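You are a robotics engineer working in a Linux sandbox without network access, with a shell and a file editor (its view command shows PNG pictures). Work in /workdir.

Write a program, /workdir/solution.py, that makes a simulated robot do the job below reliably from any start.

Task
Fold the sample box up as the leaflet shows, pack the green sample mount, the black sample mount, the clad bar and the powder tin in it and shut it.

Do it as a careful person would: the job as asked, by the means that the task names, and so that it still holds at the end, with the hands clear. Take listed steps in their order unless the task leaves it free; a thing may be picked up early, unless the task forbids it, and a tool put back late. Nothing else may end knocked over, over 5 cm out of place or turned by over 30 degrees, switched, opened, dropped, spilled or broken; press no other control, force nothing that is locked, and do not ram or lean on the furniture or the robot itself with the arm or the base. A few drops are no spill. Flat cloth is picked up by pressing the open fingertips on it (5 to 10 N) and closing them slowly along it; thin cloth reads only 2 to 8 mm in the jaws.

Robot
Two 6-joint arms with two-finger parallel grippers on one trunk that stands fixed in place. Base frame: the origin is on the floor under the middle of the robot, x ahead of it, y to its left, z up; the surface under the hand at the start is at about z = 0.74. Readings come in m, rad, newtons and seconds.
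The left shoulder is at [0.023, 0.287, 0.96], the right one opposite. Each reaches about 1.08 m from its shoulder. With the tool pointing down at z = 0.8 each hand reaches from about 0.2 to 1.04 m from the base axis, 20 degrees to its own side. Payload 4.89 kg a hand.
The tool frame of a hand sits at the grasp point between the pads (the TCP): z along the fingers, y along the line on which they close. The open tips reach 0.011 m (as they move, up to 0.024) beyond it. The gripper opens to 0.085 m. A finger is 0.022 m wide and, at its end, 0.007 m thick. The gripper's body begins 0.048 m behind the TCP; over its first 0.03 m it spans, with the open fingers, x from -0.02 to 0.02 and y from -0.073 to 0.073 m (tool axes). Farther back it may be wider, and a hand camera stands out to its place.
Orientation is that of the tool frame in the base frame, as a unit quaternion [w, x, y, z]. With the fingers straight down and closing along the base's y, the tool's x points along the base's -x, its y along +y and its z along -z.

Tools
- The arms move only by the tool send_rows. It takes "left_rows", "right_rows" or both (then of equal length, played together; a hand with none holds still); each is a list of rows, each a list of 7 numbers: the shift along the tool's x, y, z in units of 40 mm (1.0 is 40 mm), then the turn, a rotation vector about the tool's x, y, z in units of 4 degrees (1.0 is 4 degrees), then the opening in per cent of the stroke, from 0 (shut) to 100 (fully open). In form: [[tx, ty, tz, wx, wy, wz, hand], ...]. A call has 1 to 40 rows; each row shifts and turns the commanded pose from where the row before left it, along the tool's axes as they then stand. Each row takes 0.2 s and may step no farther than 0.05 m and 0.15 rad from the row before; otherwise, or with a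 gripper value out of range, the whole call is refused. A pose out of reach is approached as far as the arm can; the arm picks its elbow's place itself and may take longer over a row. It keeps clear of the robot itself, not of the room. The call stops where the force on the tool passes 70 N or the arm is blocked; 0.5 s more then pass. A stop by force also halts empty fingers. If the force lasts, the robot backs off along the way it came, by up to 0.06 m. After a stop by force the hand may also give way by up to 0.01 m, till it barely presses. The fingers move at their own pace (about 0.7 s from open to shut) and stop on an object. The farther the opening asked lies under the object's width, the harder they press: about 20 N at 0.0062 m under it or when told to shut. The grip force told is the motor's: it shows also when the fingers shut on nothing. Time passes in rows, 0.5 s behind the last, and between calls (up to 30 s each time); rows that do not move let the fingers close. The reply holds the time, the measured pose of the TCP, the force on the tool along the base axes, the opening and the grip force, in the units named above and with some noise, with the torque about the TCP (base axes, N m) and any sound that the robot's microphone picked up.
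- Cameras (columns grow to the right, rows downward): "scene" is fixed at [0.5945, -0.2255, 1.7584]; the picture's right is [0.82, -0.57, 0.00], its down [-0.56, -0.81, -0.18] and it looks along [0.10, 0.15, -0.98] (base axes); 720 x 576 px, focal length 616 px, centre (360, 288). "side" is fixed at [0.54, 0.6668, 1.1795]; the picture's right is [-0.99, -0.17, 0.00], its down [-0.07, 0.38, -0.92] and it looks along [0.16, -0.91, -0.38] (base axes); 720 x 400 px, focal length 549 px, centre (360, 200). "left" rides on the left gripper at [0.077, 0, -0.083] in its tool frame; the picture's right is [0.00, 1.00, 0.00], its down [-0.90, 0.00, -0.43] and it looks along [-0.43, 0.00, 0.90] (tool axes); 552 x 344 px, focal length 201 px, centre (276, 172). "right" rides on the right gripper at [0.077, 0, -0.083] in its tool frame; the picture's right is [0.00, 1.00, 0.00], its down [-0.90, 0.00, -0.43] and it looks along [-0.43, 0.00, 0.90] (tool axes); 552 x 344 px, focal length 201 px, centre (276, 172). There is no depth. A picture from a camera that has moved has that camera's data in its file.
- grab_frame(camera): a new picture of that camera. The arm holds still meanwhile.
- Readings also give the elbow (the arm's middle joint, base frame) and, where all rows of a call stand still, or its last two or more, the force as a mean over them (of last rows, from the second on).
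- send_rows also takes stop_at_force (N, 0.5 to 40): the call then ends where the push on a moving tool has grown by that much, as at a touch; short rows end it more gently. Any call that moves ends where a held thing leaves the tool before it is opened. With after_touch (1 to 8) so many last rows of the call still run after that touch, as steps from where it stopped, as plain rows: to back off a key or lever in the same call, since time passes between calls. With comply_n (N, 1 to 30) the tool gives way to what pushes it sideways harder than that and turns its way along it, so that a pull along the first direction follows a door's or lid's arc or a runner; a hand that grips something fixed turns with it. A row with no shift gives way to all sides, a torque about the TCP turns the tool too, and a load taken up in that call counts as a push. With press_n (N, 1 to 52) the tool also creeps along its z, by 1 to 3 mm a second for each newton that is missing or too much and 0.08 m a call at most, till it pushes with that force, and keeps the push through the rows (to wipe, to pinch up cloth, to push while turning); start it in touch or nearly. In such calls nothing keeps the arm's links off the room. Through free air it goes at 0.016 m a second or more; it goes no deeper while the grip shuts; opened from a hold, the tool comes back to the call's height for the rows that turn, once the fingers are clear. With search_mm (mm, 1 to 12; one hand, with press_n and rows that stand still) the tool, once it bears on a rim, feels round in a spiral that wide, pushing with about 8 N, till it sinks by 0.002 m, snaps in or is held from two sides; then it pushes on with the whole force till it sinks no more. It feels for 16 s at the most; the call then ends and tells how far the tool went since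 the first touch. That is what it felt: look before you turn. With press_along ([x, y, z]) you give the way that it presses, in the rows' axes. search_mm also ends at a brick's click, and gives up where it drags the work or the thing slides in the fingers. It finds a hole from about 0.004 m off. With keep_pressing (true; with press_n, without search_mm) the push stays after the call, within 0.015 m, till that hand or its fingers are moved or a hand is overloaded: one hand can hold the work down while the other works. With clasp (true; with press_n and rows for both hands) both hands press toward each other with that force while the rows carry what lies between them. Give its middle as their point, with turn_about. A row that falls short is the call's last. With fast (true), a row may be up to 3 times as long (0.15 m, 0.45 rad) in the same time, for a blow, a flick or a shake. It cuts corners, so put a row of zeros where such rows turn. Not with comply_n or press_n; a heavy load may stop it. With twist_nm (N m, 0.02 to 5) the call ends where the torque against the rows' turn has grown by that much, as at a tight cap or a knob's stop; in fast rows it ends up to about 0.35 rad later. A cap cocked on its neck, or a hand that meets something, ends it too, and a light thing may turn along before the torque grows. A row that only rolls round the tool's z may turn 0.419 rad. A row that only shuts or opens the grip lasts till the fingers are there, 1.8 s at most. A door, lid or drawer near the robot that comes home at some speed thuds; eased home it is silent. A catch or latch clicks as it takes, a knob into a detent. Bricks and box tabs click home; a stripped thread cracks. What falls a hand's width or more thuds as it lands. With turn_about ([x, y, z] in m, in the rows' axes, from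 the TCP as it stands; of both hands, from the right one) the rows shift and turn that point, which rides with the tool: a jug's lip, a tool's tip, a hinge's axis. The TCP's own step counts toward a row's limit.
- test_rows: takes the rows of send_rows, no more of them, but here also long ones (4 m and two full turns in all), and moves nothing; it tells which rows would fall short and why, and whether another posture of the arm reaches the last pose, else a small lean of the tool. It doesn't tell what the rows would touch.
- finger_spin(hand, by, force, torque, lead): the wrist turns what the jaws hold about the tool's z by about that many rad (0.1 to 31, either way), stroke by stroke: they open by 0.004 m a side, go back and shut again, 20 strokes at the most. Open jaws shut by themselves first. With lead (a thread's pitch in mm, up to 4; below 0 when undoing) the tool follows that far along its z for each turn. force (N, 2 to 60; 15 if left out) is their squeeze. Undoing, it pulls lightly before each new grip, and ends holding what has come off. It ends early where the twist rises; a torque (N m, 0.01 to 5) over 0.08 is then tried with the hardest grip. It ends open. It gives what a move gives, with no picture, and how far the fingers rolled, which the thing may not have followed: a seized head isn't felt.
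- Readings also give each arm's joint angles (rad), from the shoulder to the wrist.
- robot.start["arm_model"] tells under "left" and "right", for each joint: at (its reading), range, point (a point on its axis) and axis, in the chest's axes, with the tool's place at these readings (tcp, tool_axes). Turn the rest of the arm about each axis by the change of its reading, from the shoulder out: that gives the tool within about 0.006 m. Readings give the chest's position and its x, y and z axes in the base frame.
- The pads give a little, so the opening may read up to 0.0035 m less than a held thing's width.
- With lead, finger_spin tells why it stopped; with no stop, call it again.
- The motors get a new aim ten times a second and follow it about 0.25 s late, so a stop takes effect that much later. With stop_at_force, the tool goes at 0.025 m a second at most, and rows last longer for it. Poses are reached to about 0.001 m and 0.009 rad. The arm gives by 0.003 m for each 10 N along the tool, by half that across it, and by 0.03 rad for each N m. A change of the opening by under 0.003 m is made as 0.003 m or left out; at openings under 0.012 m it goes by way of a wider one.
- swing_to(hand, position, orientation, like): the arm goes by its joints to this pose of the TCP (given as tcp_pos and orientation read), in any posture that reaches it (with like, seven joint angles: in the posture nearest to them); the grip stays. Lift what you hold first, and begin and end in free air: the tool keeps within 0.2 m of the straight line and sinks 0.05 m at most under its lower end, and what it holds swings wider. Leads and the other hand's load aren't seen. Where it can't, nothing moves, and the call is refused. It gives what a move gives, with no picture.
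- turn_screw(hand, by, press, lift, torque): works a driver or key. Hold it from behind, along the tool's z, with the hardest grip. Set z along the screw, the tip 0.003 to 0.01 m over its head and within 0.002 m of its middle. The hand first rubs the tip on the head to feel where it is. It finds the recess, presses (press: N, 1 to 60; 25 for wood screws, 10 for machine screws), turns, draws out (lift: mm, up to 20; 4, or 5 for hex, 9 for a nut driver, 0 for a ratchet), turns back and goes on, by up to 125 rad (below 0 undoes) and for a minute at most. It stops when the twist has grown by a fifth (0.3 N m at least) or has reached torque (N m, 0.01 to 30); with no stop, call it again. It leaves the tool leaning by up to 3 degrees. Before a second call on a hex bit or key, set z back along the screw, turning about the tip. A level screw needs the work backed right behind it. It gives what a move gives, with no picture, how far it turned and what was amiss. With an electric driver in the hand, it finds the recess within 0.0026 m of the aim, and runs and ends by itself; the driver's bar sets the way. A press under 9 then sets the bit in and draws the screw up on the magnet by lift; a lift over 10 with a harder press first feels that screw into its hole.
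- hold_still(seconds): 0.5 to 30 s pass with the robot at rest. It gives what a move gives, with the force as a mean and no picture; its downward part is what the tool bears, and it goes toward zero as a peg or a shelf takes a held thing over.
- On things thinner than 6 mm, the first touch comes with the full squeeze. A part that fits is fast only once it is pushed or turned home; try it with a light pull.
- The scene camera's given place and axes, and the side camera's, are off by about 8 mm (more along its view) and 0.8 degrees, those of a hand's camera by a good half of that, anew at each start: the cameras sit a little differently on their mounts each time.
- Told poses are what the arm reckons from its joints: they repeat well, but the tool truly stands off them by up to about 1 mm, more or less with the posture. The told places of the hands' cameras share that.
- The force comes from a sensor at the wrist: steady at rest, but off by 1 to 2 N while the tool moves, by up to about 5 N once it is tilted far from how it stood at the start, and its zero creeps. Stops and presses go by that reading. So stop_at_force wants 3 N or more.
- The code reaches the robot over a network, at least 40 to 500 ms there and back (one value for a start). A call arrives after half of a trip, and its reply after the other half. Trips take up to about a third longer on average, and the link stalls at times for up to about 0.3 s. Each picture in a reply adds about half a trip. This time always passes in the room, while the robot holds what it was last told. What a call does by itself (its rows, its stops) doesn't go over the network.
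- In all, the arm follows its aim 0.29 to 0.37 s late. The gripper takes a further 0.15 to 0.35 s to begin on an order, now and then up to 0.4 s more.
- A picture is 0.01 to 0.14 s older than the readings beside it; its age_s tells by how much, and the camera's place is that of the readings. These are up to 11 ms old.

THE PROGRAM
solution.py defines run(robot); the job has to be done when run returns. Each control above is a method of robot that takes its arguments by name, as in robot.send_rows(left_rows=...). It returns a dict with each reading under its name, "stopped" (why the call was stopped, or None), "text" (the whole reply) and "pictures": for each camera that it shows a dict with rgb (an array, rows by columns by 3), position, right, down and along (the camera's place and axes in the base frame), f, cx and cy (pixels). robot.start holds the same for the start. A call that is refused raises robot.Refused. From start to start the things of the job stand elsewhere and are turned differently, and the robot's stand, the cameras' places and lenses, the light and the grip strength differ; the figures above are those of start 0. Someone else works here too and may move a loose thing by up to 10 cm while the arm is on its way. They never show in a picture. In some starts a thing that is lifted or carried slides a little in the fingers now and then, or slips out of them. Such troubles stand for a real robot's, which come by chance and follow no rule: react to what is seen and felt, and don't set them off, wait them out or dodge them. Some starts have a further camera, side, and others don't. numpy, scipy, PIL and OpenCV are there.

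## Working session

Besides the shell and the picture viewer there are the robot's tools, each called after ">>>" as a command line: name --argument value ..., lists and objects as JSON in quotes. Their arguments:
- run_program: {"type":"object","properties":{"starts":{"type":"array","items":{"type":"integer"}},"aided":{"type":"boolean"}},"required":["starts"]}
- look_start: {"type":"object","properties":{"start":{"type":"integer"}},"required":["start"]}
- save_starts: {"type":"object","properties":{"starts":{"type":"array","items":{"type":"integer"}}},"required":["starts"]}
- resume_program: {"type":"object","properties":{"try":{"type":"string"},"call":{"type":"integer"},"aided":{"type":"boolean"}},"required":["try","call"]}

Start 0 reads:
clock: 0.0
left_tcp_pos: [0.5403, 0.1489, 1.0622]
left_orientation: [0.0, 0.0, 1.0, 0.0]
left_contact_force: [0.0, 0.0, 0.0]
left_wrist_torque: [0.0, 0.0, 0.0]
left_opening: 0.0853
left_gripper_force: 0.0
left_joint angles: [0.269, 0.12, 0.0, 1.649, 1.77, 1.571, 0.269]
left_elbow: [0.107, 0.4001, 1.3819]
right_tcp_pos: [0.5841, -0.3677, 0.9936]
right_orientation: [0.001, 0.0, 1.0, 0.0]
right_contact_force: [0.0, 0.0, 0.0]
right_wrist_torque: [0.0, 0.0, 0.0]
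right_opening: 0.0853
right_gripper_force: 0.0
right_joint angles: [-0.159, 0.108, 0.0, 1.848, 1.957, 1.571, -0.159]
right_elbow: [0.1061, -0.42, 1.383]
chest position: [0.0, 0.0002, 0.9599]
chest axes: [[1.0, 0.0, 0.0], [0.0, 1.0, 0.0], [0.0, 0.0, 1.0]]
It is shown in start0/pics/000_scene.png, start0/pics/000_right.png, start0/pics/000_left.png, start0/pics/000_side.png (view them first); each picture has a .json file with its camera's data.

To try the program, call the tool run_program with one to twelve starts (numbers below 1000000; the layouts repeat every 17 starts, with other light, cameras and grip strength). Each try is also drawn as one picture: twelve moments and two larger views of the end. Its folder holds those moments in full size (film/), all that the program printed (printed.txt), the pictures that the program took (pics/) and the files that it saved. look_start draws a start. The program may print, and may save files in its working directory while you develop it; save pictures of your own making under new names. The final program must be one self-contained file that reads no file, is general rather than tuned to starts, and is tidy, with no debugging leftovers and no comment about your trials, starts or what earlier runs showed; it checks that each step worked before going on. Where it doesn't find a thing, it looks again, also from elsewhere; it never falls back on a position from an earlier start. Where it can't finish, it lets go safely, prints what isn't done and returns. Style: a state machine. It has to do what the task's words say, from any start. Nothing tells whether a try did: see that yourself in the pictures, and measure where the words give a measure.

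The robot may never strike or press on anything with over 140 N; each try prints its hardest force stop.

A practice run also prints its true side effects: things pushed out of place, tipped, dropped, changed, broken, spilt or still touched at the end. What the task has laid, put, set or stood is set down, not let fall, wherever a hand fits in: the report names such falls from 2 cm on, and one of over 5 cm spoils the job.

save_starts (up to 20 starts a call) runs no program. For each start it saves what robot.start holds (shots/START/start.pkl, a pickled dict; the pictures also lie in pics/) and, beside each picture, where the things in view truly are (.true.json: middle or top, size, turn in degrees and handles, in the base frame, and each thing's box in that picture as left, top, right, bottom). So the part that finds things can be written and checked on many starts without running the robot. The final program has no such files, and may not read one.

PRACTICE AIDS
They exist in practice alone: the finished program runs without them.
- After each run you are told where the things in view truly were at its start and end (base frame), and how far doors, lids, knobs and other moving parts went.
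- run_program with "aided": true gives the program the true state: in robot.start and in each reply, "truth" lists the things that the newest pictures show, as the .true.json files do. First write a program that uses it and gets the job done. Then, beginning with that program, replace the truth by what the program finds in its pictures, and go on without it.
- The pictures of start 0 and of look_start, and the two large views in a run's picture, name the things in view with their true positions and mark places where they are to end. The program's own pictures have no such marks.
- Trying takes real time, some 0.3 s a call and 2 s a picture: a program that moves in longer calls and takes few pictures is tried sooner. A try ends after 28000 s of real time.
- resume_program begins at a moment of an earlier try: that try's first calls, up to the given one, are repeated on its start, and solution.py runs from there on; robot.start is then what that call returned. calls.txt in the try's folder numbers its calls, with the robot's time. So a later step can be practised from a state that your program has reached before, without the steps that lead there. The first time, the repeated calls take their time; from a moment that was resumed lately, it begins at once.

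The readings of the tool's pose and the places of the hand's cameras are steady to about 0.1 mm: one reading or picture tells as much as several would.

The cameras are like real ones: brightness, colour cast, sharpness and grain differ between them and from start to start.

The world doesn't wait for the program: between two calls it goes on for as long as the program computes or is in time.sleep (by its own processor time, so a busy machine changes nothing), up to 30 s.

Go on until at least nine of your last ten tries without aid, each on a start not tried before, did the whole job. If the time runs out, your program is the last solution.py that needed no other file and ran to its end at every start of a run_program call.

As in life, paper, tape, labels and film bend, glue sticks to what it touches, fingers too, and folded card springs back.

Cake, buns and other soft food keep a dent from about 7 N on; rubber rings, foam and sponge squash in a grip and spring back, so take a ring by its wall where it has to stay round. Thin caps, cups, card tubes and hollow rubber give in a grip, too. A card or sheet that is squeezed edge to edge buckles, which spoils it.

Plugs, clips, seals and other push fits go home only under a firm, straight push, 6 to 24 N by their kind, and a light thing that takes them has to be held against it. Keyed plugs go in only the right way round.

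```bash
cd /workdir; ls -laR . | head -60; cat start0/pics/*.json; nproc; free -g; python3 -c "import cv2, numpy, scipy; print(cv2.__version__, numpy.__version__, scipy.__version__)"; pip list 2>/dev/null
```

```text
.:
total 16
drwxr-xr-x  4 agent agent 4096 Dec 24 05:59 .
drwxr-xr-x 22 root  root  4096 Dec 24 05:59 ..
drwxr-xr-x  2 agent agent 4096 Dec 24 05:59 pics
drwxr-xr-x  3 agent agent 4096 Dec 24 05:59 start0

./pics:
total 8
drwxr-xr-x 2 agent agent 4096 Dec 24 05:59 .
drwxr-xr-x 4 agent agent 4096 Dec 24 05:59 ..

./start0:
total 12
drwxr-xr-x 3 agent agent 4096 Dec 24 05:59 .
drwxr-xr-x 4 agent agent 4096 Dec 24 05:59 ..
drwxr-xr-x 2 agent agent 4096 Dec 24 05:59 pics

./start0/pics:
total 1608
drwxr-xr-x 2 agent agent   4096 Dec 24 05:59 .
drwxr-xr-x 3 agent agent   4096 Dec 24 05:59 ..
-rw-r--r-- 1 agent agent    196 Jan  1  1970 000_left.json
-rw-r--r-- 1 agent agent 276812 Jan  1  1970 000_left.png
-rw-r--r-- 1 agent agent    195 Jan  1  1970 000_right.json
-rw-r--r-- 1 agent agent 279780 Jan  1  1970 000_right.png
-rw-r--r-- 1 agent agent    199 Jan  1  1970 000_scene.json
-rw-r--r-- 1 agent agent 618901 Jan  1  1970 000_scene.png
-rw-r--r-- 1 agent agent    195 Jan  1  1970 000_side.json
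-rw-r--r-- 1 agent agent 434453 Jan  1  1970 000_side.png
{"position": [0.464, 0.1483, 1.1453], "right": [0.0008, 1.0, -0.0012], "down": [0.9031, -0.0002, 0.4295], "along": [0.4295, -0.0015, -0.9031], "f": 200.7, "cx": 276.0, "cy": 172.0, "age_s": 0.046}{"position": [0.5071, -0.3671, 1.077], "right": [0.0007, 1.0, -0.0007], "down": [0.902, -0.0003, 0.4316], "along": [0.4316, -0.0009, -0.902], "f": 200.7, "cx": 276.0, "cy": 172.0, "age_s": 0.039}{"position": [0.5945, -0.2255, 1.7584], "right": [0.8223, -0.5691, 0.0], "down": [-0.5599, -0.8089, -0.1795], "along": [0.1022, 0.1476, -0.9838], "f": 615.7, "cx": 360.0, "cy": 288.0, "age_s": 0.024}{"position": [0.54, 0.6668, 1.1795], "right": [-0.9853, -0.1707, 0.0], "down": [-0.0655, 0.3779, -0.9235], "along": [0.1577, -0.91, -0.3836], "f": 549.4, "cx": 360.0, "cy": 200.0, "age_s": 0.029}2
               total        used        free      shared  buff/cache   available
Mem:               3           0           3           0           0           3
Swap:              0           0           0
4.12.0 2.3.5 1.16.1
```

View /workdir/start0/pics/000_scene.png

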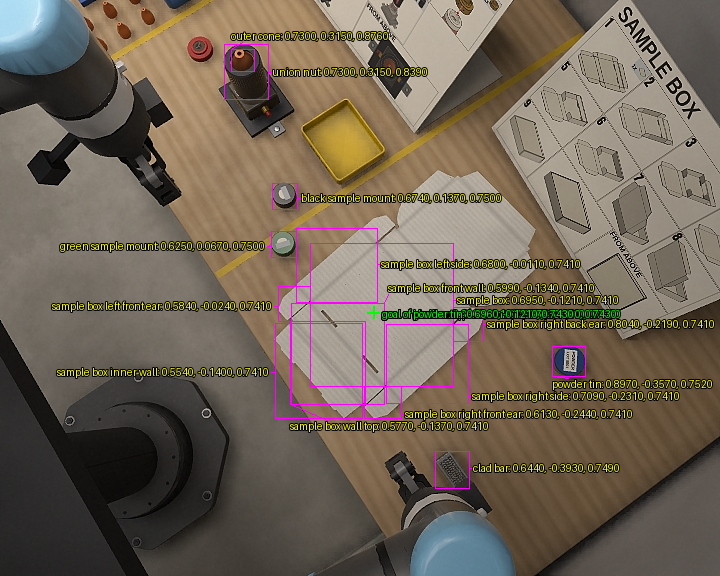

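View /workdir/start0/pics/000_right.png

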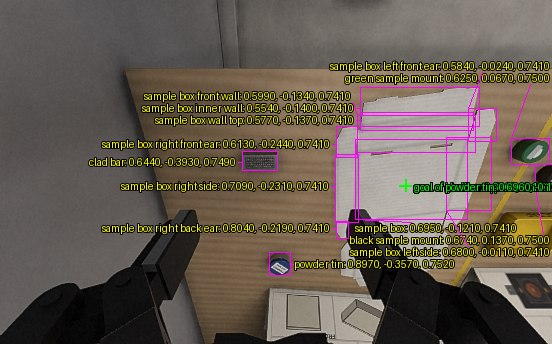

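View /workdir/start0/pics/000_left.png

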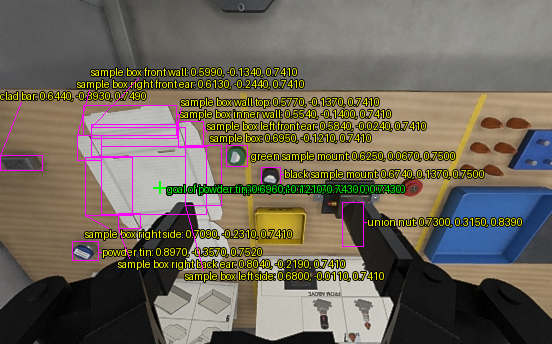

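View /workdir/start0/pics/000_side.png

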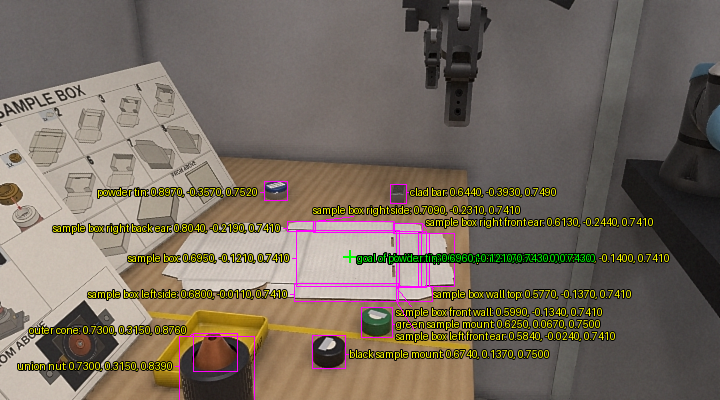

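>>> save_starts --starts '[0,1,2,3,4,5,6,7,8,9,10,11,12,13,14,15,16]'

```text
shots/0: start.pkl, pics/000_scene.true.json, pics/000_right.true.json, pics/000_left.true.json, pics/000_side.true.json
shots/1: start.pkl, pics/000_scene.true.json, pics/000_right.true.json, pics/000_left.true.json, pics/000_side.true.json
shots/2: start.pkl, pics/000_scene.true.json, pics/000_right.true.json, pics/000_left.true.json, pics/000_side.true.json
shots/3: start.pkl, pics/000_scene.true.json, pics/000_right.true.json, pics/000_left.true.json, pics/000_side.true.json
shots/4: start.pkl, pics/000_scene.true.json, pics/000_right.true.json, pics/000_left.true.json, pics/000_side.true.json
shots/5: start.pkl, pics/000_scene.true.json, pics/000_right.true.json, pics/000_left.true.json, pics/000_side.true.json
shots/6: start.pkl, pics/000_scene.true.json, pics/000_right.true.json, pics/000_left.true.json, pics/000_side.true.json
shots/7: start.pkl, pics/000_scene.true.json, pics/000_right.true.json, pics/000_left.true.json, pics/000_side.true.json
shots/8: start.pkl, pics/000_scene.true.json, pics/000_right.true.json, pics/000_left.true.json, pics/000_side.true.json
shots/9: start.pkl, pics/000_scene.true.json, pics/000_right.true.json, pics/000_left.true.json, pics/000_side.true.json
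shots/10: start.pkl, pics/000_scene.true.json, pics/000_right.true.json, pics/000_left.true.json, pics/000_side.true.json
shots/11: start.pkl, pics/000_scene.true.json, pics/000_right.true.json, pics/000_left.true.json, pics/000_side.true.json
shots/12: start.pkl, pics/000_scene.true.json, pics/000_right.true.json, pics/000_left.true.json, pics/000_side.true.json
shots/13: start.pkl, pics/000_scene.true.json, pics/000_right.true.json, pics/000_left.true.json, pics/000_side.true.json
shots/14: start.pkl, pics/000_scene.true.json, pics/000_right.true.json, pics/000_left.true.json, pics/000_side.true.json
shots/15: start.pkl, pics/000_scene.true.json, pics/000_right.true.json, pics/000_left.true.json, pics/000_side.true.json
shots/16: start.pkl, pics/000_scene.true.json, pics/000_right.true.json, pics/000_left.true.json, pics/000_side.true.json
```

```bash
cd /workdir; ls -R shots/0; cat shots/0/pics/000_scene.true.json; echo; python3 -c "
import pickle
d=pickle.load(open('shots/0/start.pkl','rb'))
for k,v in d.items():
    if k=='pictures':
        for c,p in v.items(): print(c,{a:(b if a!='rgb' else b.shape) for a,b in p.items()})
    else: print(k,':',v)
"
```

```text
shots/0:
pics
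start.pkl

shots/0/pics:
000_left.json
000_left.png
000_left.true.json
000_right.json
000_right.png
000_right.true.json
000_scene.json
000_scene.png
000_scene.true.json
000_side.json
000_side.png
000_side.true.json
{"time_s": 0.0, "things": [{"name": "sample box", "centre": [0.695, -0.121, 0.741], "size": [0.183, 0.153, 0.003], "yaw": -82.0, "tilt": 0, "foot_top_z": [0.74, 0.743], "box": [310, 243, 453, 386]}, {"name": "green sample mount", "centre": [0.625, 0.067, 0.75], "size": [0.04, 0.04, 0.02], "yaw": -18.0, "tilt": 0, "foot_top_z": [0.74, 0.76], "box": [271, 231, 296, 257]}, {"name": "sample box inside", "top": [0.696, -0.121, 0.743], "size": [0.156, 0.116], "yaw": -82.0}, {"name": "black sample mount", "centre": [0.674, 0.137, 0.75], "size": [0.04, 0.04, 0.02], "yaw": 79.0, "tilt": 0, "foot_top_z": [0.74, 0.76], "box": [272, 183, 297, 209]}, {"name": "clad bar", "centre": [0.644, -0.393, 0.749], "size": [0.06, 0.028, 0.018], "yaw": -89.0, "tilt": 0, "foot_top_z": [0.74, 0.758], "box": [435, 451, 469, 488]}, {"name": "powder tin", "centre": [0.897, -0.357, 0.752], "size": [0.047, 0.047, 0.024], "yaw": -131.0, "tilt": 0, "foot_top_z": [0.74, 0.764], "box": [552, 346, 585, 376]}, {"name": "sample box right front ear", "centre": [0.613, -0.244, 0.741], "handles": [[0.594, -0.242, 0.741]], "moves": "turns", "axis": [-0.13, 0.99, 0.0], "pivot": [0.637, -0.242, 0.741], "now": 0.0, "shut_open": [90.0, 0.0], "box": [364, 386, 401, 418]}, {"name": "sample box right side", "centre": [0.709, -0.231, 0.741], "moves": "turns", "axis": [-0.99, -0.13, 0.0], "pivot": [0.707, -0.212, 0.741], "now": 0.0, "shut_open": [90.0, 0.0], "box": [386, 324, 468, 403]}, {"name": "outer cone", "centre": [0.73, 0.315, 0.876], "size": [0.044, 0.044, 0.034], "yaw": -90.0, "tilt": 0, "foot_top_z":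 [0.859, 0.893], "box": [231, 49, 254, 71]}, {"name": "union nut", "centre": [0.73, 0.315, 0.839], "size": [0.058, 0.058, 0.071], "yaw": -90.0, "tilt": 0, "foot_top_z": [0.804, 0.875], "box": [224, 44, 268, 99]}, {"name": "sample box inner wall", "centre": [0.554, -0.14, 0.741], "handles": [[0.543, -0.141, 0.741]], "moves": "turns", "axis": [-0.13, 0.99, 0.0], "pivot": [0.573, -0.137, 0.741], "now": 0.0, "shut_open": [90.0, 0.0], "box": [275, 323, 362, 418]}, {"name": "sample box wall top", "centre": [0.577, -0.137, 0.741], "moves": "turns", "axis": [-0.13, 0.99, 0.0], "pivot": [0.58, -0.137, 0.741], "now": 0.0, "shut_open": [90.0, 0.0], "box": [290, 321, 365, 404]}, {"name": "sample box front wall", "centre": [0.599, -0.134, 0.741], "moves": "turns", "axis": [-0.13, 0.99, 0.0], "pivot": [0.619, -0.131, 0.741], "now": -0.0, "shut_open": [90.0, 0.0], "box": [291, 303, 384, 404]}, {"name": "sample box right back ear", "centre": [0.804, -0.219, 0.741], "handles": [[0.82, -0.212, 0.741]], "moves": "turns", "axis": [0.13, -0.99, 0.0], "pivot": [0.782, -0.222, 0.741], "now": 0.0, "shut_open": [90.0, 0.0], "box": [453, 307, 483, 341]}, {"name": "sample box left front ear", "centre": [0.584, -0.024, 0.741], "handles": [[0.567, -0.035, 0.741]], "moves": "turns", "axis": [-0.13, 0.99, 0.0], "pivot": [0.607, -0.02, 0.741], "now": 0.0, "shut_open": [90.0, 0.0], "box": [278, 286, 310, 321]}, {"name": "sample box left side", "centre": [0.68, -0.011, 0.741], "moves": "turns", "axis": [0.99, 0.13, 0.0], "pivot": [0.683, -0.031, 0.741], "now": 0.0, "shut_open": [90.0, 0.0], "box": [296, 228, 377, 302]}]}
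stopped : None
text : clock: 0.0
left_tcp_pos: [0.5403, 0.1489, 1.0622]
left_orientation: [0.0, 0.0, 1.0, 0.0]
left_contact_force: [0.0, 0.0, 0.0]
left_wrist_torque: [0.0, 0.0, 0.0]
left_opening: 0.0853
left_gripper_force: 0.0
left_joint angles: [0.269, 0.12, 0.0, 1.649, 1.77, 1.571, 0.269]
left_elbow: [0.107, 0.4001, 1.3819]
right_tcp_pos: [0.5841, -0.3677, 0.9936]
right_orientation: [0.001, 0.0, 1.0, 0.0]
right_contact_force: [0.0, 0.0, 0.0]
right_wrist_torque: [0.0, 0.0, 0.0]
right_opening: 0.0853
right_gripper_force: 0.0
right_joint angles: [-0.159, 0.108, 0.0, 1.848, 1.957, 1.571, -0.159]
right_elbow: [0.1061, -0.42, 1.383]
chest position: [0.0, 0.0002, 0.9599]
chest axes: [[1.0, 0.0, 0.0], [0.0, 1.0, 0.0], [0.0, 0.0, 1.0]]
clock : 0.0
left_tcp_pos : [0.5403, 0.1489, 1.0622]
left_orientation : [0.0, 0.0, 1.0, 0.0]
left_contact_force : [0.0, 0.0, 0.0]
left_wrist_torque : [0.0, 0.0, 0.0]
left_opening : 0.0853
left_gripper_force : 0.0
left_joint angles : [0.269, 0.12, 0.0, 1.649, 1.77, 1.571, 0.269]
left_elbow : [0.107, 0.4001, 1.3819]
right_tcp_pos : [0.5841, -0.3677, 0.9936]
right_orientation : [0.001, 0.0, 1.0, 0.0]
right_contact_force : [0.0, 0.0, 0.0]
right_wrist_torque : [0.0, 0.0, 0.0]
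right_opening : 0.0853
right_gripper_force : 0.0
right_joint angles : [-0.159, 0.108, 0.0, 1.848, 1.957, 1.571, -0.159]
right_elbow : [0.1061, -0.42, 1.383]
chest position : [0.0, 0.0002, 0.9599]
chest axes : [[1.0, 0.0, 0.0], [0.0, 1.0, 0.0], [0.0, 0.0, 1.0]]
scene {'position': array([ 0.5945, -0.2255,  1.7584]), 'right': array([ 0.8223, -0.5691,  0.    ]), 'down': array([-0.5599, -0.8089, -0.1795]), 'along': array([ 0.1022,  0.1476, -0.9838]), 'f': 615.7, 'cx': 360.0, 'cy': 288.0, 'age_s': 0.024, 'rgb': (576, 720, 3)}
right {'position': array([ 0.5071, -0.3671,  1.077 ]), 'right': array([ 7.e-04,  1.e+00, -7.e-04]), 'down': array([ 9.020e-01, -3.000e-04,  4.316e-01]), 'along': array([ 4.316e-01, -9.000e-04, -9.020e-01]), 'f': 200.7, 'cx': 276.0, 'cy': 172.0, 'age_s': 0.039, 'rgb': (344, 552, 3)}
left {'position': array([0.464 , 0.1483, 1.1453]), 'right': array([ 8.0e-04,  1.0e+00, -1.2e-03]), 'down': array([ 9.031e-01, -2.000e-04,  4.295e-01]), 'along': array([ 0.4295, -0.0015, -0.9031]), 'f': 200.7, 'cx': 276.0, 'cy': 172.0, 'age_s': 0.046, 'rgb': (344, 552, 3)}
side {'position': array([0.54  , 0.6668, 1.1795]), 'right': array([-0.9853, -0.1707,  0.    ]), 'down': array([-0.0655,  0.3779, -0.9235]), 'along': array([ 0.1577, -0.91  , -0.3836]), 'f': 549.4, 'cx': 360.0, 'cy': 200.0, 'age_s': 0.029, 'rgb': (400, 720, 3)}
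arm_model : {'left': {'at': [0.26843, 0.1199, 0.0, 1.64986, 1.76959, 1.57045, 0.26843], 'range': [[-2.96706, 2.96706], [-1.65806, 1.95477], [0.0, 0.0], [0.03491, 2.86234], [-1.15192, 4.76475], [-2.96706, 2.96706], [-3.05433, 3.05433]], 'point': [[0.06, 0.42, 0.0], [0.0234, 0.2869, 0.0], [0.0234, 0.2869, 0.0], [0.1071, 0.3998, 0.422], [0.4776, 0.2978, 0.3445], [0.444, 0.1754, 0.3445], [0.5404, 0.1488, 0.2445]], 'axis': [[0.0, 0.0, -1.0], [0.2652, 0.9642, 0.0], [0.0, 0.0, 0.0], [0.2652, 0.9642, 0.0], [-0.2652, -0.9642, 0.0], [0.9642, -0.2652, -0.0001], [0.0002, 0.0003, 1.0]], 'slides': [False, False, False, False, False, False, False], 'tcp': [0.5403, 0.1488, 0.1024], 'tool_axes': [[-1.0, -0.0001, 0.0002], [-0.0001, 1.0, -0.0003], [-0.0002, -0.0003, -1.0]]}, 'right': {'at': [-0.15795, 0.10769, 0.0, 1.84761, 1.95721, 1.57045, -0.15795], 'range': [[-2.96706, 2.96706], [-1.65806, 1.95477], [0.0, 0.0], [0.03491, 2.86234], [-1.15192, 4.76475], [-2.96706, 2.96706], [-3.05433, 3.05433]], 'point': [[0.06, -0.42, 0.0], [0.0817, -0.2837, 0.0], [0.0817, -0.2837, 0.0], [0.1062, -0.4203, 0.4225], [0.465, -0.4775, 0.2755], [0.485, -0.352, 0.2755], [0.584, -0.3678, 0.1757]], 'axis': [[0.0, 0.0, 1.0], [0.1573, 0.9875, 0.0], [0.0, 0.0, 0.0], [0.1573, 0.9875, 0.0], [-0.1573, -0.9875, 0.0], [-0.9875, 0.1573, -0.0019], [0.002, 0.0001, -1.0]], 'slides': [False, False, False, False, False, False, False], 'tcp': [0.5843, -0.3677, 0.0336], 'tool_axes': [[-1.0, 0.0, -0.002], [0.0, 1.0, 0.0001], [0.002, 0.0001, -1.0]]}}
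```

```bash
cd /workdir; cat > truth_summary.py <<'E'
import json,glob,pickle
for s in range(17):
    th={}
    for f in glob.glob(f'shots/{s}/pics/*.true.json'):
        for t in json.load(open(f))['things']: th[t['name']]=t
    d=pickle.load(open(f'shots/{s}/start.pkl','rb'))
    print(s,list(d['pictures']),d['left_tcp_pos'],d['right_tcp_pos'],d['chest position'])
    for n in ['sample box','sample box inside','green sample mount','black sample mount','clad bar','powder tin']:
        t=th.get(n)
        if t: print('   ',n,t.get('centre',t.get('top')),t['size'],t['yaw'])
    print('    others',[n for n in th if 'sample' not in n and n not in('clad bar','powder tin')])
    if s==0 or s==1:
        for n,t in th.items():
            if 'moves' in t: print('   ',t)
E
python3 truth_summary.py
python3 -c "
from PIL import Image
ims=[Image.open(f'shots/{s}/pics/000_scene.png') for s in range(17)]
print([i.size for i in ims])
for k in range(3):
    W=Image.new('RGB',(720*3,576*2))
    for j,i in enumerate(ims[k*6:k*6+6]): W.paste(i,((j%3)*720,(j//3)*576))
    W.save(f'/tmp/m{k}.png')
"
```

```text
0 ['scene', 'right', 'left', 'side'] [0.5403, 0.1489, 1.0622] [0.5841, -0.3677, 0.9936] [0.0, 0.0002, 0.9599]
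    sample box [0.695, -0.121, 0.741] [0.183, 0.153, 0.003] -82.0
    sample box inside [0.696, -0.121, 0.743] [0.156, 0.116] -82.0
    green sample mount [0.625, 0.067, 0.75] [0.04, 0.04, 0.02] -18.0
    black sample mount [0.674, 0.137, 0.75] [0.04, 0.04, 0.02] 79.0
    clad bar [0.644, -0.393, 0.749] [0.06, 0.028, 0.018] -89.0
    powder tin [0.897, -0.357, 0.752] [0.047, 0.047, 0.024] -131.0
    others ['outer cone', 'union nut']
    {'name': 'sample box right front ear', 'centre': [0.613, -0.244, 0.741], 'handles': [[0.594, -0.242, 0.741]], 'moves': 'turns', 'axis': [-0.13, 0.99, 0.0], 'pivot': [0.637, -0.242, 0.741], 'now': 0.0, 'shut_open': [90.0, 0.0], 'box': [77, 135, 101, 160]}
    {'name': 'sample box right side', 'centre': [0.709, -0.231, 0.741], 'moves': 'turns', 'axis': [-0.99, -0.13, 0.0], 'pivot': [0.707, -0.212, 0.741], 'now': 0.0, 'shut_open': [90.0, 0.0], 'box': [85, 157, 132, 215]}
    {'name': 'sample box inner wall', 'centre': [0.554, -0.14, 0.741], 'handles': [[0.543, -0.141, 0.741]], 'moves': 'turns', 'axis': [-0.13, 0.99, 0.0], 'pivot': [0.573, -0.137, 0.741], 'now': 0.0, 'shut_open': [90.0, 0.0], 'box': [83, 105, 176, 135]}
    {'name': 'sample box wall top', 'centre': [0.577, -0.137, 0.741], 'moves': 'turns', 'axis': [-0.13, 0.99, 0.0], 'pivot': [0.58, -0.137, 0.741], 'now': 0.0, 'shut_open': [90.0, 0.0], 'box': [91, 124, 177, 138]}
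    {'name': 'sample box front wall', 'centre': [0.599, -0.134, 0.741], 'moves': 'turns', 'axis': [-0.13, 0.99, 0.0], 'pivot': [0.619, -0.131, 0.741], 'now': -0.0, 'shut_open': [90.0, 0.0], 'box': [91, 127, 185, 156]}
    {'name': 'sample box right back ear', 'centre': [0.804, -0.219, 0.741], 'handles': [[0.82, -0.212, 0.741]], 'moves': 'turns', 'axis': [0.13, -0.99, 0.0], 'pivot': [0.782, -0.222, 0.741], 'now': 0.0, 'shut_open': [90.0, 0.0], 'box': [118, 213, 140, 228]}
    {'name': 'sample box left front ear', 'centre': [0.584, -0.024, 0.741], 'handles': [[0.567, -0.035, 0.741]], 'moves': 'turns', 'axis': [-0.13, 0.99, 0.0], 'pivot': [0.607, -0.02, 0.741], 'now': 0.0, 'shut_open': [90.0, 0.0], 'box': [178, 121, 203, 147]}
    {'name': 'sample box left side', 'centre': [0.68, -0.011, 0.741], 'moves': 'turns', 'axis': [0.99, 0.13, 0.0], 'pivot': [0.683, -0.031, 0.741], 'now': 0.0, 'shut_open': [90.0, 0.0], 'box': [185, 145, 221, 205]}
1 ['scene', 'right', 'left', 'side'] [0.6052, 0.1015, 0.9835] [0.6627, -0.3918, 1.0041] [-0.0, 0.0001, 0.96]
    sample box [0.729, -0.149, 0.741] [0.183, 0.153, 0.003] -88.0
    sample box inside [0.731, -0.149, 0.743] [0.156, 0.116] -88.0
    green sample mount [0.554, 0.078, 0.75] [0.04, 0.04, 0.02] -97.0
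    black sample mount [0.697, 0.046, 0.75] [0.04, 0.04, 0.02] -138.0
    clad bar [0.612, -0.364, 0.749] [0.06, 0.028, 0.018] -38.0
    powder tin [0.926, -0.353, 0.752] [0.047, 0.047, 0.024] -149.0
    others ['outer cone', 'union nut', 'scrap tray']
    {'name': 'sample box left front ear', 'centre': [0.628, -0.042, 0.741], 'handles': [[0.61, -0.051, 0.741]], 'moves': 'turns', 'axis': [-0.03, 1.0, 0.0], 'pivot': [0.652, -0.04, 0.741], 'now': 0.0, 'shut_open': [90.0, 0.0], 'box': [176, 125, 203, 155]}
    {'name': 'sample box right front ear', 'centre': [0.636, -0.264, 0.741], 'handles': [[0.617, -0.26, 0.741]], 'moves': 'turns', 'axis': [-0.03, 1.0, 0.0], 'pivot': [0.66, -0.264, 0.741], 'now': 0.0, 'shut_open': [90.0, 0.0], 'box': [48, 130, 77, 160]}
    {'name': 'sample box right side', 'centre': [0.733, -0.261, 0.741], 'moves': 'turns', 'axis': [-1.0, -0.03, 0.0], 'pivot': [0.732, -0.241, 0.741], 'now': 0.0, 'shut_open': [90.0, 0.0], 'box': [56, 158, 111, 226]}
    {'name': 'sample box left side', 'centre': [0.725, -0.038, 0.741], 'moves': 'turns', 'axis': [1.0, 0.03, 0.0], 'pivot': [0.726, -0.058, 0.741], 'now': 0.0, 'shut_open': [90.0, 0.0], 'box': [182, 154, 218, 223]}
    {'name': 'sample box right back ear', 'centre': [0.828, -0.257, 0.741], 'handles': [[0.844, -0.252, 0.741]], 'moves': 'turns', 'axis': [0.03, -1.0, 0.0], 'pivot': [0.806, -0.259, 0.741], 'now': 0.0, 'shut_open': [90.0, 0.0], 'box': [94, 225, 119, 242]}
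    {'name': 'sample box wall top', 'centre': [0.61, -0.154, 0.741], 'moves': 'turns', 'axis': [-0.03, 1.0, 0.0], 'pivot': [0.614, -0.153, 0.741], 'now': 0.0, 'shut_open': [90.0, 0.0], 'box': [66, 127, 174, 135]}
    {'name': 'sample box left back ear', 'centre': [0.821, -0.035, 0.741], 'handles': [[0.837, -0.043, 0.741]], 'moves': 'turns', 'axis': [0.03, -1.0, 0.0], 'pivot': [0.798, -0.035, 0.741], 'now': 0.0, 'shut_open': [90.0, 0.0], 'box': [201, 222, 220, 240]}
2 ['scene', 'right', 'left', 'side'] [0.5552, 0.0762, 1.0504] [0.4176, -0.3736, 1.0561] [0.0002, 0.0001, 0.9599]
    sample box [0.758, -0.214, 0.741] [0.183, 0.153, 0.003] -112.0
    sample box inside [0.759, -0.214, 0.743] [0.156, 0.116] -112.0
    green sample mount [0.767, 0.147, 0.75] [0.04, 0.04, 0.02] 20.0
    black sample mount [0.692, -0.015, 0.75] [0.04, 0.04, 0.02] -55.0
    clad bar [0.674, -0.387, 0.749] [0.06, 0.028, 0.018] -23.0
    powder tin [0.852, -0.468, 0.752] [0.047, 0.047, 0.024] -11.0
    others ['outer cone', 'union nut', 'scrap tray']
3 ['scene', 'right', 'left', 'side'] [0.5589, 0.0338, 1.0817] [0.4142, -0.4356, 0.9844] [-0.0001, 0.0001, 0.9601]
    sample box [0.736, -0.228, 0.741] [0.183, 0.153, 0.003] -83.0
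    sample box inside [0.738, -0.228, 0.743] [0.156, 0.116] -83.0
    green sample mount [0.597, 0.034, 0.75] [0.04, 0.04, 0.02] 178.0
    black sample mount [0.647, -0.044, 0.75] [0.04, 0.04, 0.02] -179.0
    clad bar [0.672, -0.482, 0.749] [0.06, 0.028, 0.018] -129.0
    powder tin [0.882, -0.448, 0.752] [0.047, 0.047, 0.024] 118.0
    others ['outer cone', 'union nut']
4 ['scene', 'right', 'left', 'side'] [0.6451, 0.0478, 0.9832] [0.4791, -0.4414, 1.0238] [-0.0, 0.0001, 0.96]
    sample box [0.664, -0.212, 0.742] [0.183, 0.153, 0.003] 88.0
    sample box inside [0.663, -0.212, 0.743] [0.156, 0.116] 88.0
    green sample mount [0.588, 0.11, 0.75] [0.04, 0.04, 0.02] 97.0
    black sample mount [0.634, -0.017, 0.75] [0.04, 0.04, 0.02] -150.0
    clad bar [0.612, -0.418, 0.749] [0.06, 0.028, 0.018] -68.0
    powder tin [0.741, -0.423, 0.752] [0.047, 0.047, 0.024] -152.0
    others ['outer cone', 'scrap tray', 'union nut']
5 ['scene', 'right', 'left', 'side'] [0.5588, 0.0452, 1.0736] [0.4443, -0.3415, 0.9869] [-0.0, -0.0, 0.96]
    sample box [0.685, -0.215, 0.742] [0.183, 0.153, 0.003] -109.0
    sample box inside [0.687, -0.215, 0.743] [0.156, 0.116] -109.0
    green sample mount [0.681, 0.153, 0.75] [0.04, 0.04, 0.02] 27.0
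    black sample mount [0.825, -0.027, 0.75] [0.04, 0.04, 0.02] -129.0
    clad bar [0.57, -0.438, 0.749] [0.06, 0.028, 0.018] 141.0
    powder tin [0.808, -0.469, 0.752] [0.047, 0.047, 0.024] 65.0
    others ['outer cone', 'union nut']
6 ['scene', 'right', 'left', 'side'] [0.6664, 0.0394, 0.9743] [0.5318, -0.4996, 1.0058] [-0.0002, 0.0, 0.9602]
    sample box [0.663, -0.213, 0.741] [0.183, 0.153, 0.003] -69.0
    sample box inside [0.664, -0.212, 0.743] [0.156, 0.116] -69.0
    green sample mount [0.594, 0.042, 0.75] [0.04, 0.04, 0.02] 85.0
    black sample mount [0.682, 0.036, 0.75] [0.04, 0.04, 0.02] -111.0
    clad bar [0.732, -0.417, 0.749] [0.06, 0.028, 0.018] 112.0
    powder tin [0.63, -0.445, 0.752] [0.047, 0.047, 0.024] 78.0
    others ['outer cone', 'union nut', 'scrap tray']
7 ['scene', 'right', 'left', 'side'] [0.5492, 0.1116, 1.0297] [0.5372, -0.3951, 1.0336] [0.0001, 0.0, 0.9601]
    sample box [0.62, -0.109, 0.741] [0.183, 0.153, 0.003] -117.0
    sample box inside [0.621, -0.109, 0.743] [0.156, 0.116] -117.0
    green sample mount [0.599, 0.182, 0.75] [0.04, 0.04, 0.02] -162.0
    black sample mount [0.584, 0.111, 0.75] [0.04, 0.04, 0.02] -168.0
    clad bar [0.468, -0.339, 0.749] [0.06, 0.028, 0.018] 64.0
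    powder tin [0.492, -0.478, 0.752] [0.047, 0.047, 0.024] -54.0
    others ['outer cone', 'union nut', 'scrap tray']
8 ['scene', 'right', 'left', 'side'] [0.5489, 0.1146, 1.0538] [0.4487, -0.3354, 1.0126] [-0.0, 0.0001, 0.9602]
    sample box [0.57, -0.135, 0.741] [0.183, 0.153, 0.003] -77.0
    sample box inside [0.572, -0.135, 0.743] [0.156, 0.116] -77.0
    green sample mount [0.594, 0.137, 0.75] [0.04, 0.04, 0.02] -100.0
    black sample mount [0.541, 0.054, 0.75] [0.04, 0.04, 0.02] -107.0
    clad bar [0.534, -0.432, 0.749] [0.06, 0.028, 0.018] -110.0
    powder tin [0.74, -0.37, 0.752] [0.047, 0.047, 0.024] -47.0
    others ['outer cone', 'union nut', 'scrap tray']
9 ['scene', 'right', 'left', 'side'] [0.6537, 0.1248, 0.993] [0.6159, -0.397, 1.0672] [0.0001, 0.0001, 0.9602]
    sample box [0.664, -0.183, 0.741] [0.183, 0.153, 0.003] -120.0
    sample box inside [0.665, -0.184, 0.743] [0.156, 0.116] -120.0
    green sample mount [0.681, 0.133, 0.75] [0.04, 0.04, 0.02] 155.0
    black sample mount [0.72, 0.017, 0.75] [0.04, 0.04, 0.02] 121.0
    clad bar [0.635, -0.487, 0.749] [0.06, 0.028, 0.018] 34.0
    powder tin [0.598, -0.376, 0.752] [0.047, 0.047, 0.024] 55.0
    others ['outer cone', 'union nut', 'scrap tray']
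10 ['scene', 'right', 'left', 'side'] [0.473, -0.0384, 0.9959] [0.3746, -0.4173, 1.0586] [-0.0, 0.0, 0.9602]
    sample box [0.613, -0.225, 0.742] [0.183, 0.153, 0.003] -64.0
    sample box inside [0.615, -0.225, 0.743] [0.156, 0.116] -64.0
    green sample mount [0.466, -0.064, 0.75] [0.04, 0.04, 0.02] 173.0
    black sample mount [0.576, -0.031, 0.75] [0.04, 0.04, 0.02] -170.0
    clad bar [0.467, -0.442, 0.749] [0.06, 0.028, 0.018] 25.0
    powder tin [0.61, -0.454, 0.752] [0.047, 0.047, 0.024] 139.0
    others ['outer cone', 'union nut', 'scrap tray']
11 ['scene', 'right', 'left', 'side'] [0.5592, -0.0373, 0.9944] [0.5229, -0.4619, 1.0286] [-0.0, 0.0002, 0.9602]
    sample box [0.579, -0.287, 0.742] [0.183, 0.153, 0.003] -104.0
    sample box inside [0.58, -0.288, 0.743] [0.156, 0.116] -104.0
    green sample mount [0.566, -0.004, 0.75] [0.04, 0.04, 0.02] 153.0
    black sample mount [0.468, -0.082, 0.75] [0.04, 0.04, 0.02] -112.0
    clad bar [0.634, -0.481, 0.749] [0.06, 0.028, 0.018] -104.0
    powder tin [0.769, -0.435, 0.755] [0.047, 0.047, 0.024] -49.0
    others ['outer cone', 'union nut', 'scrap tray']
12 ['scene', 'right', 'left', 'side'] [0.5506, 0.1015, 0.9946] [0.6521, -0.4629, 1.0396] [-0.0002, 0.0, 0.9599]
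    sample box [0.562, -0.19, 0.741] [0.183, 0.153, 0.003] -65.0
    sample box inside [0.563, -0.189, 0.743] [0.156, 0.116] -65.0
    green sample mount [0.535, 0.058, 0.75] [0.04, 0.04, 0.02] -35.0
    black sample mount [0.605, 0.087, 0.75] [0.04, 0.04, 0.02] -111.0
    clad bar [0.659, -0.488, 0.749] [0.06, 0.028, 0.018] -155.0
    powder tin [0.581, -0.407, 0.752] [0.047, 0.047, 0.024] 88.0
    others ['outer cone', 'union nut', 'scrap tray']
13 ['scene', 'right', 'left', 'side'] [0.5512, 0.0998, 1.0624] [0.4842, -0.4295, 1.0057] [-0.0, 0.0, 0.96]
    sample box [0.713, -0.14, 0.741] [0.183, 0.153, 0.003] -87.0
    sample box inside [0.714, -0.14, 0.743] [0.156, 0.116] -87.0
    green sample mount [0.618, 0.032, 0.75] [0.04, 0.04, 0.02] 40.0
    black sample mount [0.835, 0.038, 0.75] [0.04, 0.04, 0.02] -58.0
    clad bar [0.58, -0.363, 0.749] [0.06, 0.028, 0.018] 102.0
    powder tin [0.741, -0.411, 0.752] [0.047, 0.047, 0.024] 127.0
    others ['outer cone', 'union nut', 'scrap tray']
14 ['scene', 'right', 'left', 'side'] [0.664, 0.015, 0.9986] [0.6167, -0.4952, 1.0384] [-0.0, 0.0, 0.96]
    sample box [0.666, -0.235, 0.741] [0.183, 0.153, 0.003] -119.0
    sample box inside [0.667, -0.236, 0.743] [0.156, 0.116] -119.0
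    green sample mount [0.661, 0.084, 0.75] [0.04, 0.04, 0.02] 90.0
    black sample mount [0.604, -0.013, 0.75] [0.04, 0.04, 0.02] 51.0
    clad bar [0.574, -0.555, 0.749] [0.06, 0.028, 0.018] -12.0
    powder tin [0.662, -0.428, 0.752] [0.047, 0.047, 0.024] -103.0
    others ['outer cone', 'scrap tray', 'union nut']
15 ['scene', 'right', 'left', 'side'] [0.5601, 0.0165, 1.0461] [0.4488, -0.4031, 1.0636] [-0.0001, 0.0001, 0.9601]
    sample box [0.731, -0.256, 0.741] [0.183, 0.153, 0.003] -82.0
    sample box inside [0.733, -0.256, 0.743] [0.156, 0.116] -82.0
    green sample mount [0.647, -0.032, 0.75] [0.04, 0.04, 0.02] 92.0
    black sample mount [0.864, -0.048, 0.75] [0.04, 0.04, 0.02] -61.0
    clad bar [0.974, -0.405, 0.749] [0.06, 0.028, 0.018] -41.0
    powder tin [0.588, -0.436, 0.752] [0.047, 0.047, 0.024] 143.0
    others ['outer cone', 'union nut', 'scrap tray']
16 ['scene', 'right', 'left', 'side'] [0.6431, 0.0679, 0.9985] [0.4324, -0.3565, 1.0229] [0.0001, 0.0001, 0.96]
    sample box [0.736, -0.145, 0.742] [0.183, 0.153, 0.003] -63.0
    sample box inside [0.737, -0.144, 0.743] [0.156, 0.116] -63.0
    green sample mount [0.562, 0.043, 0.75] [0.04, 0.04, 0.02] -142.0
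    black sample mount [0.679, 0.062, 0.75] [0.04, 0.04, 0.02] 71.0
    clad bar [0.722, -0.374, 0.749] [0.06, 0.028, 0.018] -3.0
    powder tin [0.616, -0.359, 0.752] [0.047, 0.047, 0.024] 1.0
    others ['outer cone', 'union nut', 'scrap tray']
[(720, 576), (720, 576), (720, 576), (720, 576), (720, 576), (720, 576), (720, 576), (720, 576), (720, 576), (720, 576), (720, 576), (720, 576), (720, 576), (720, 576), (720, 576), (720, 576), (720, 576)]
```

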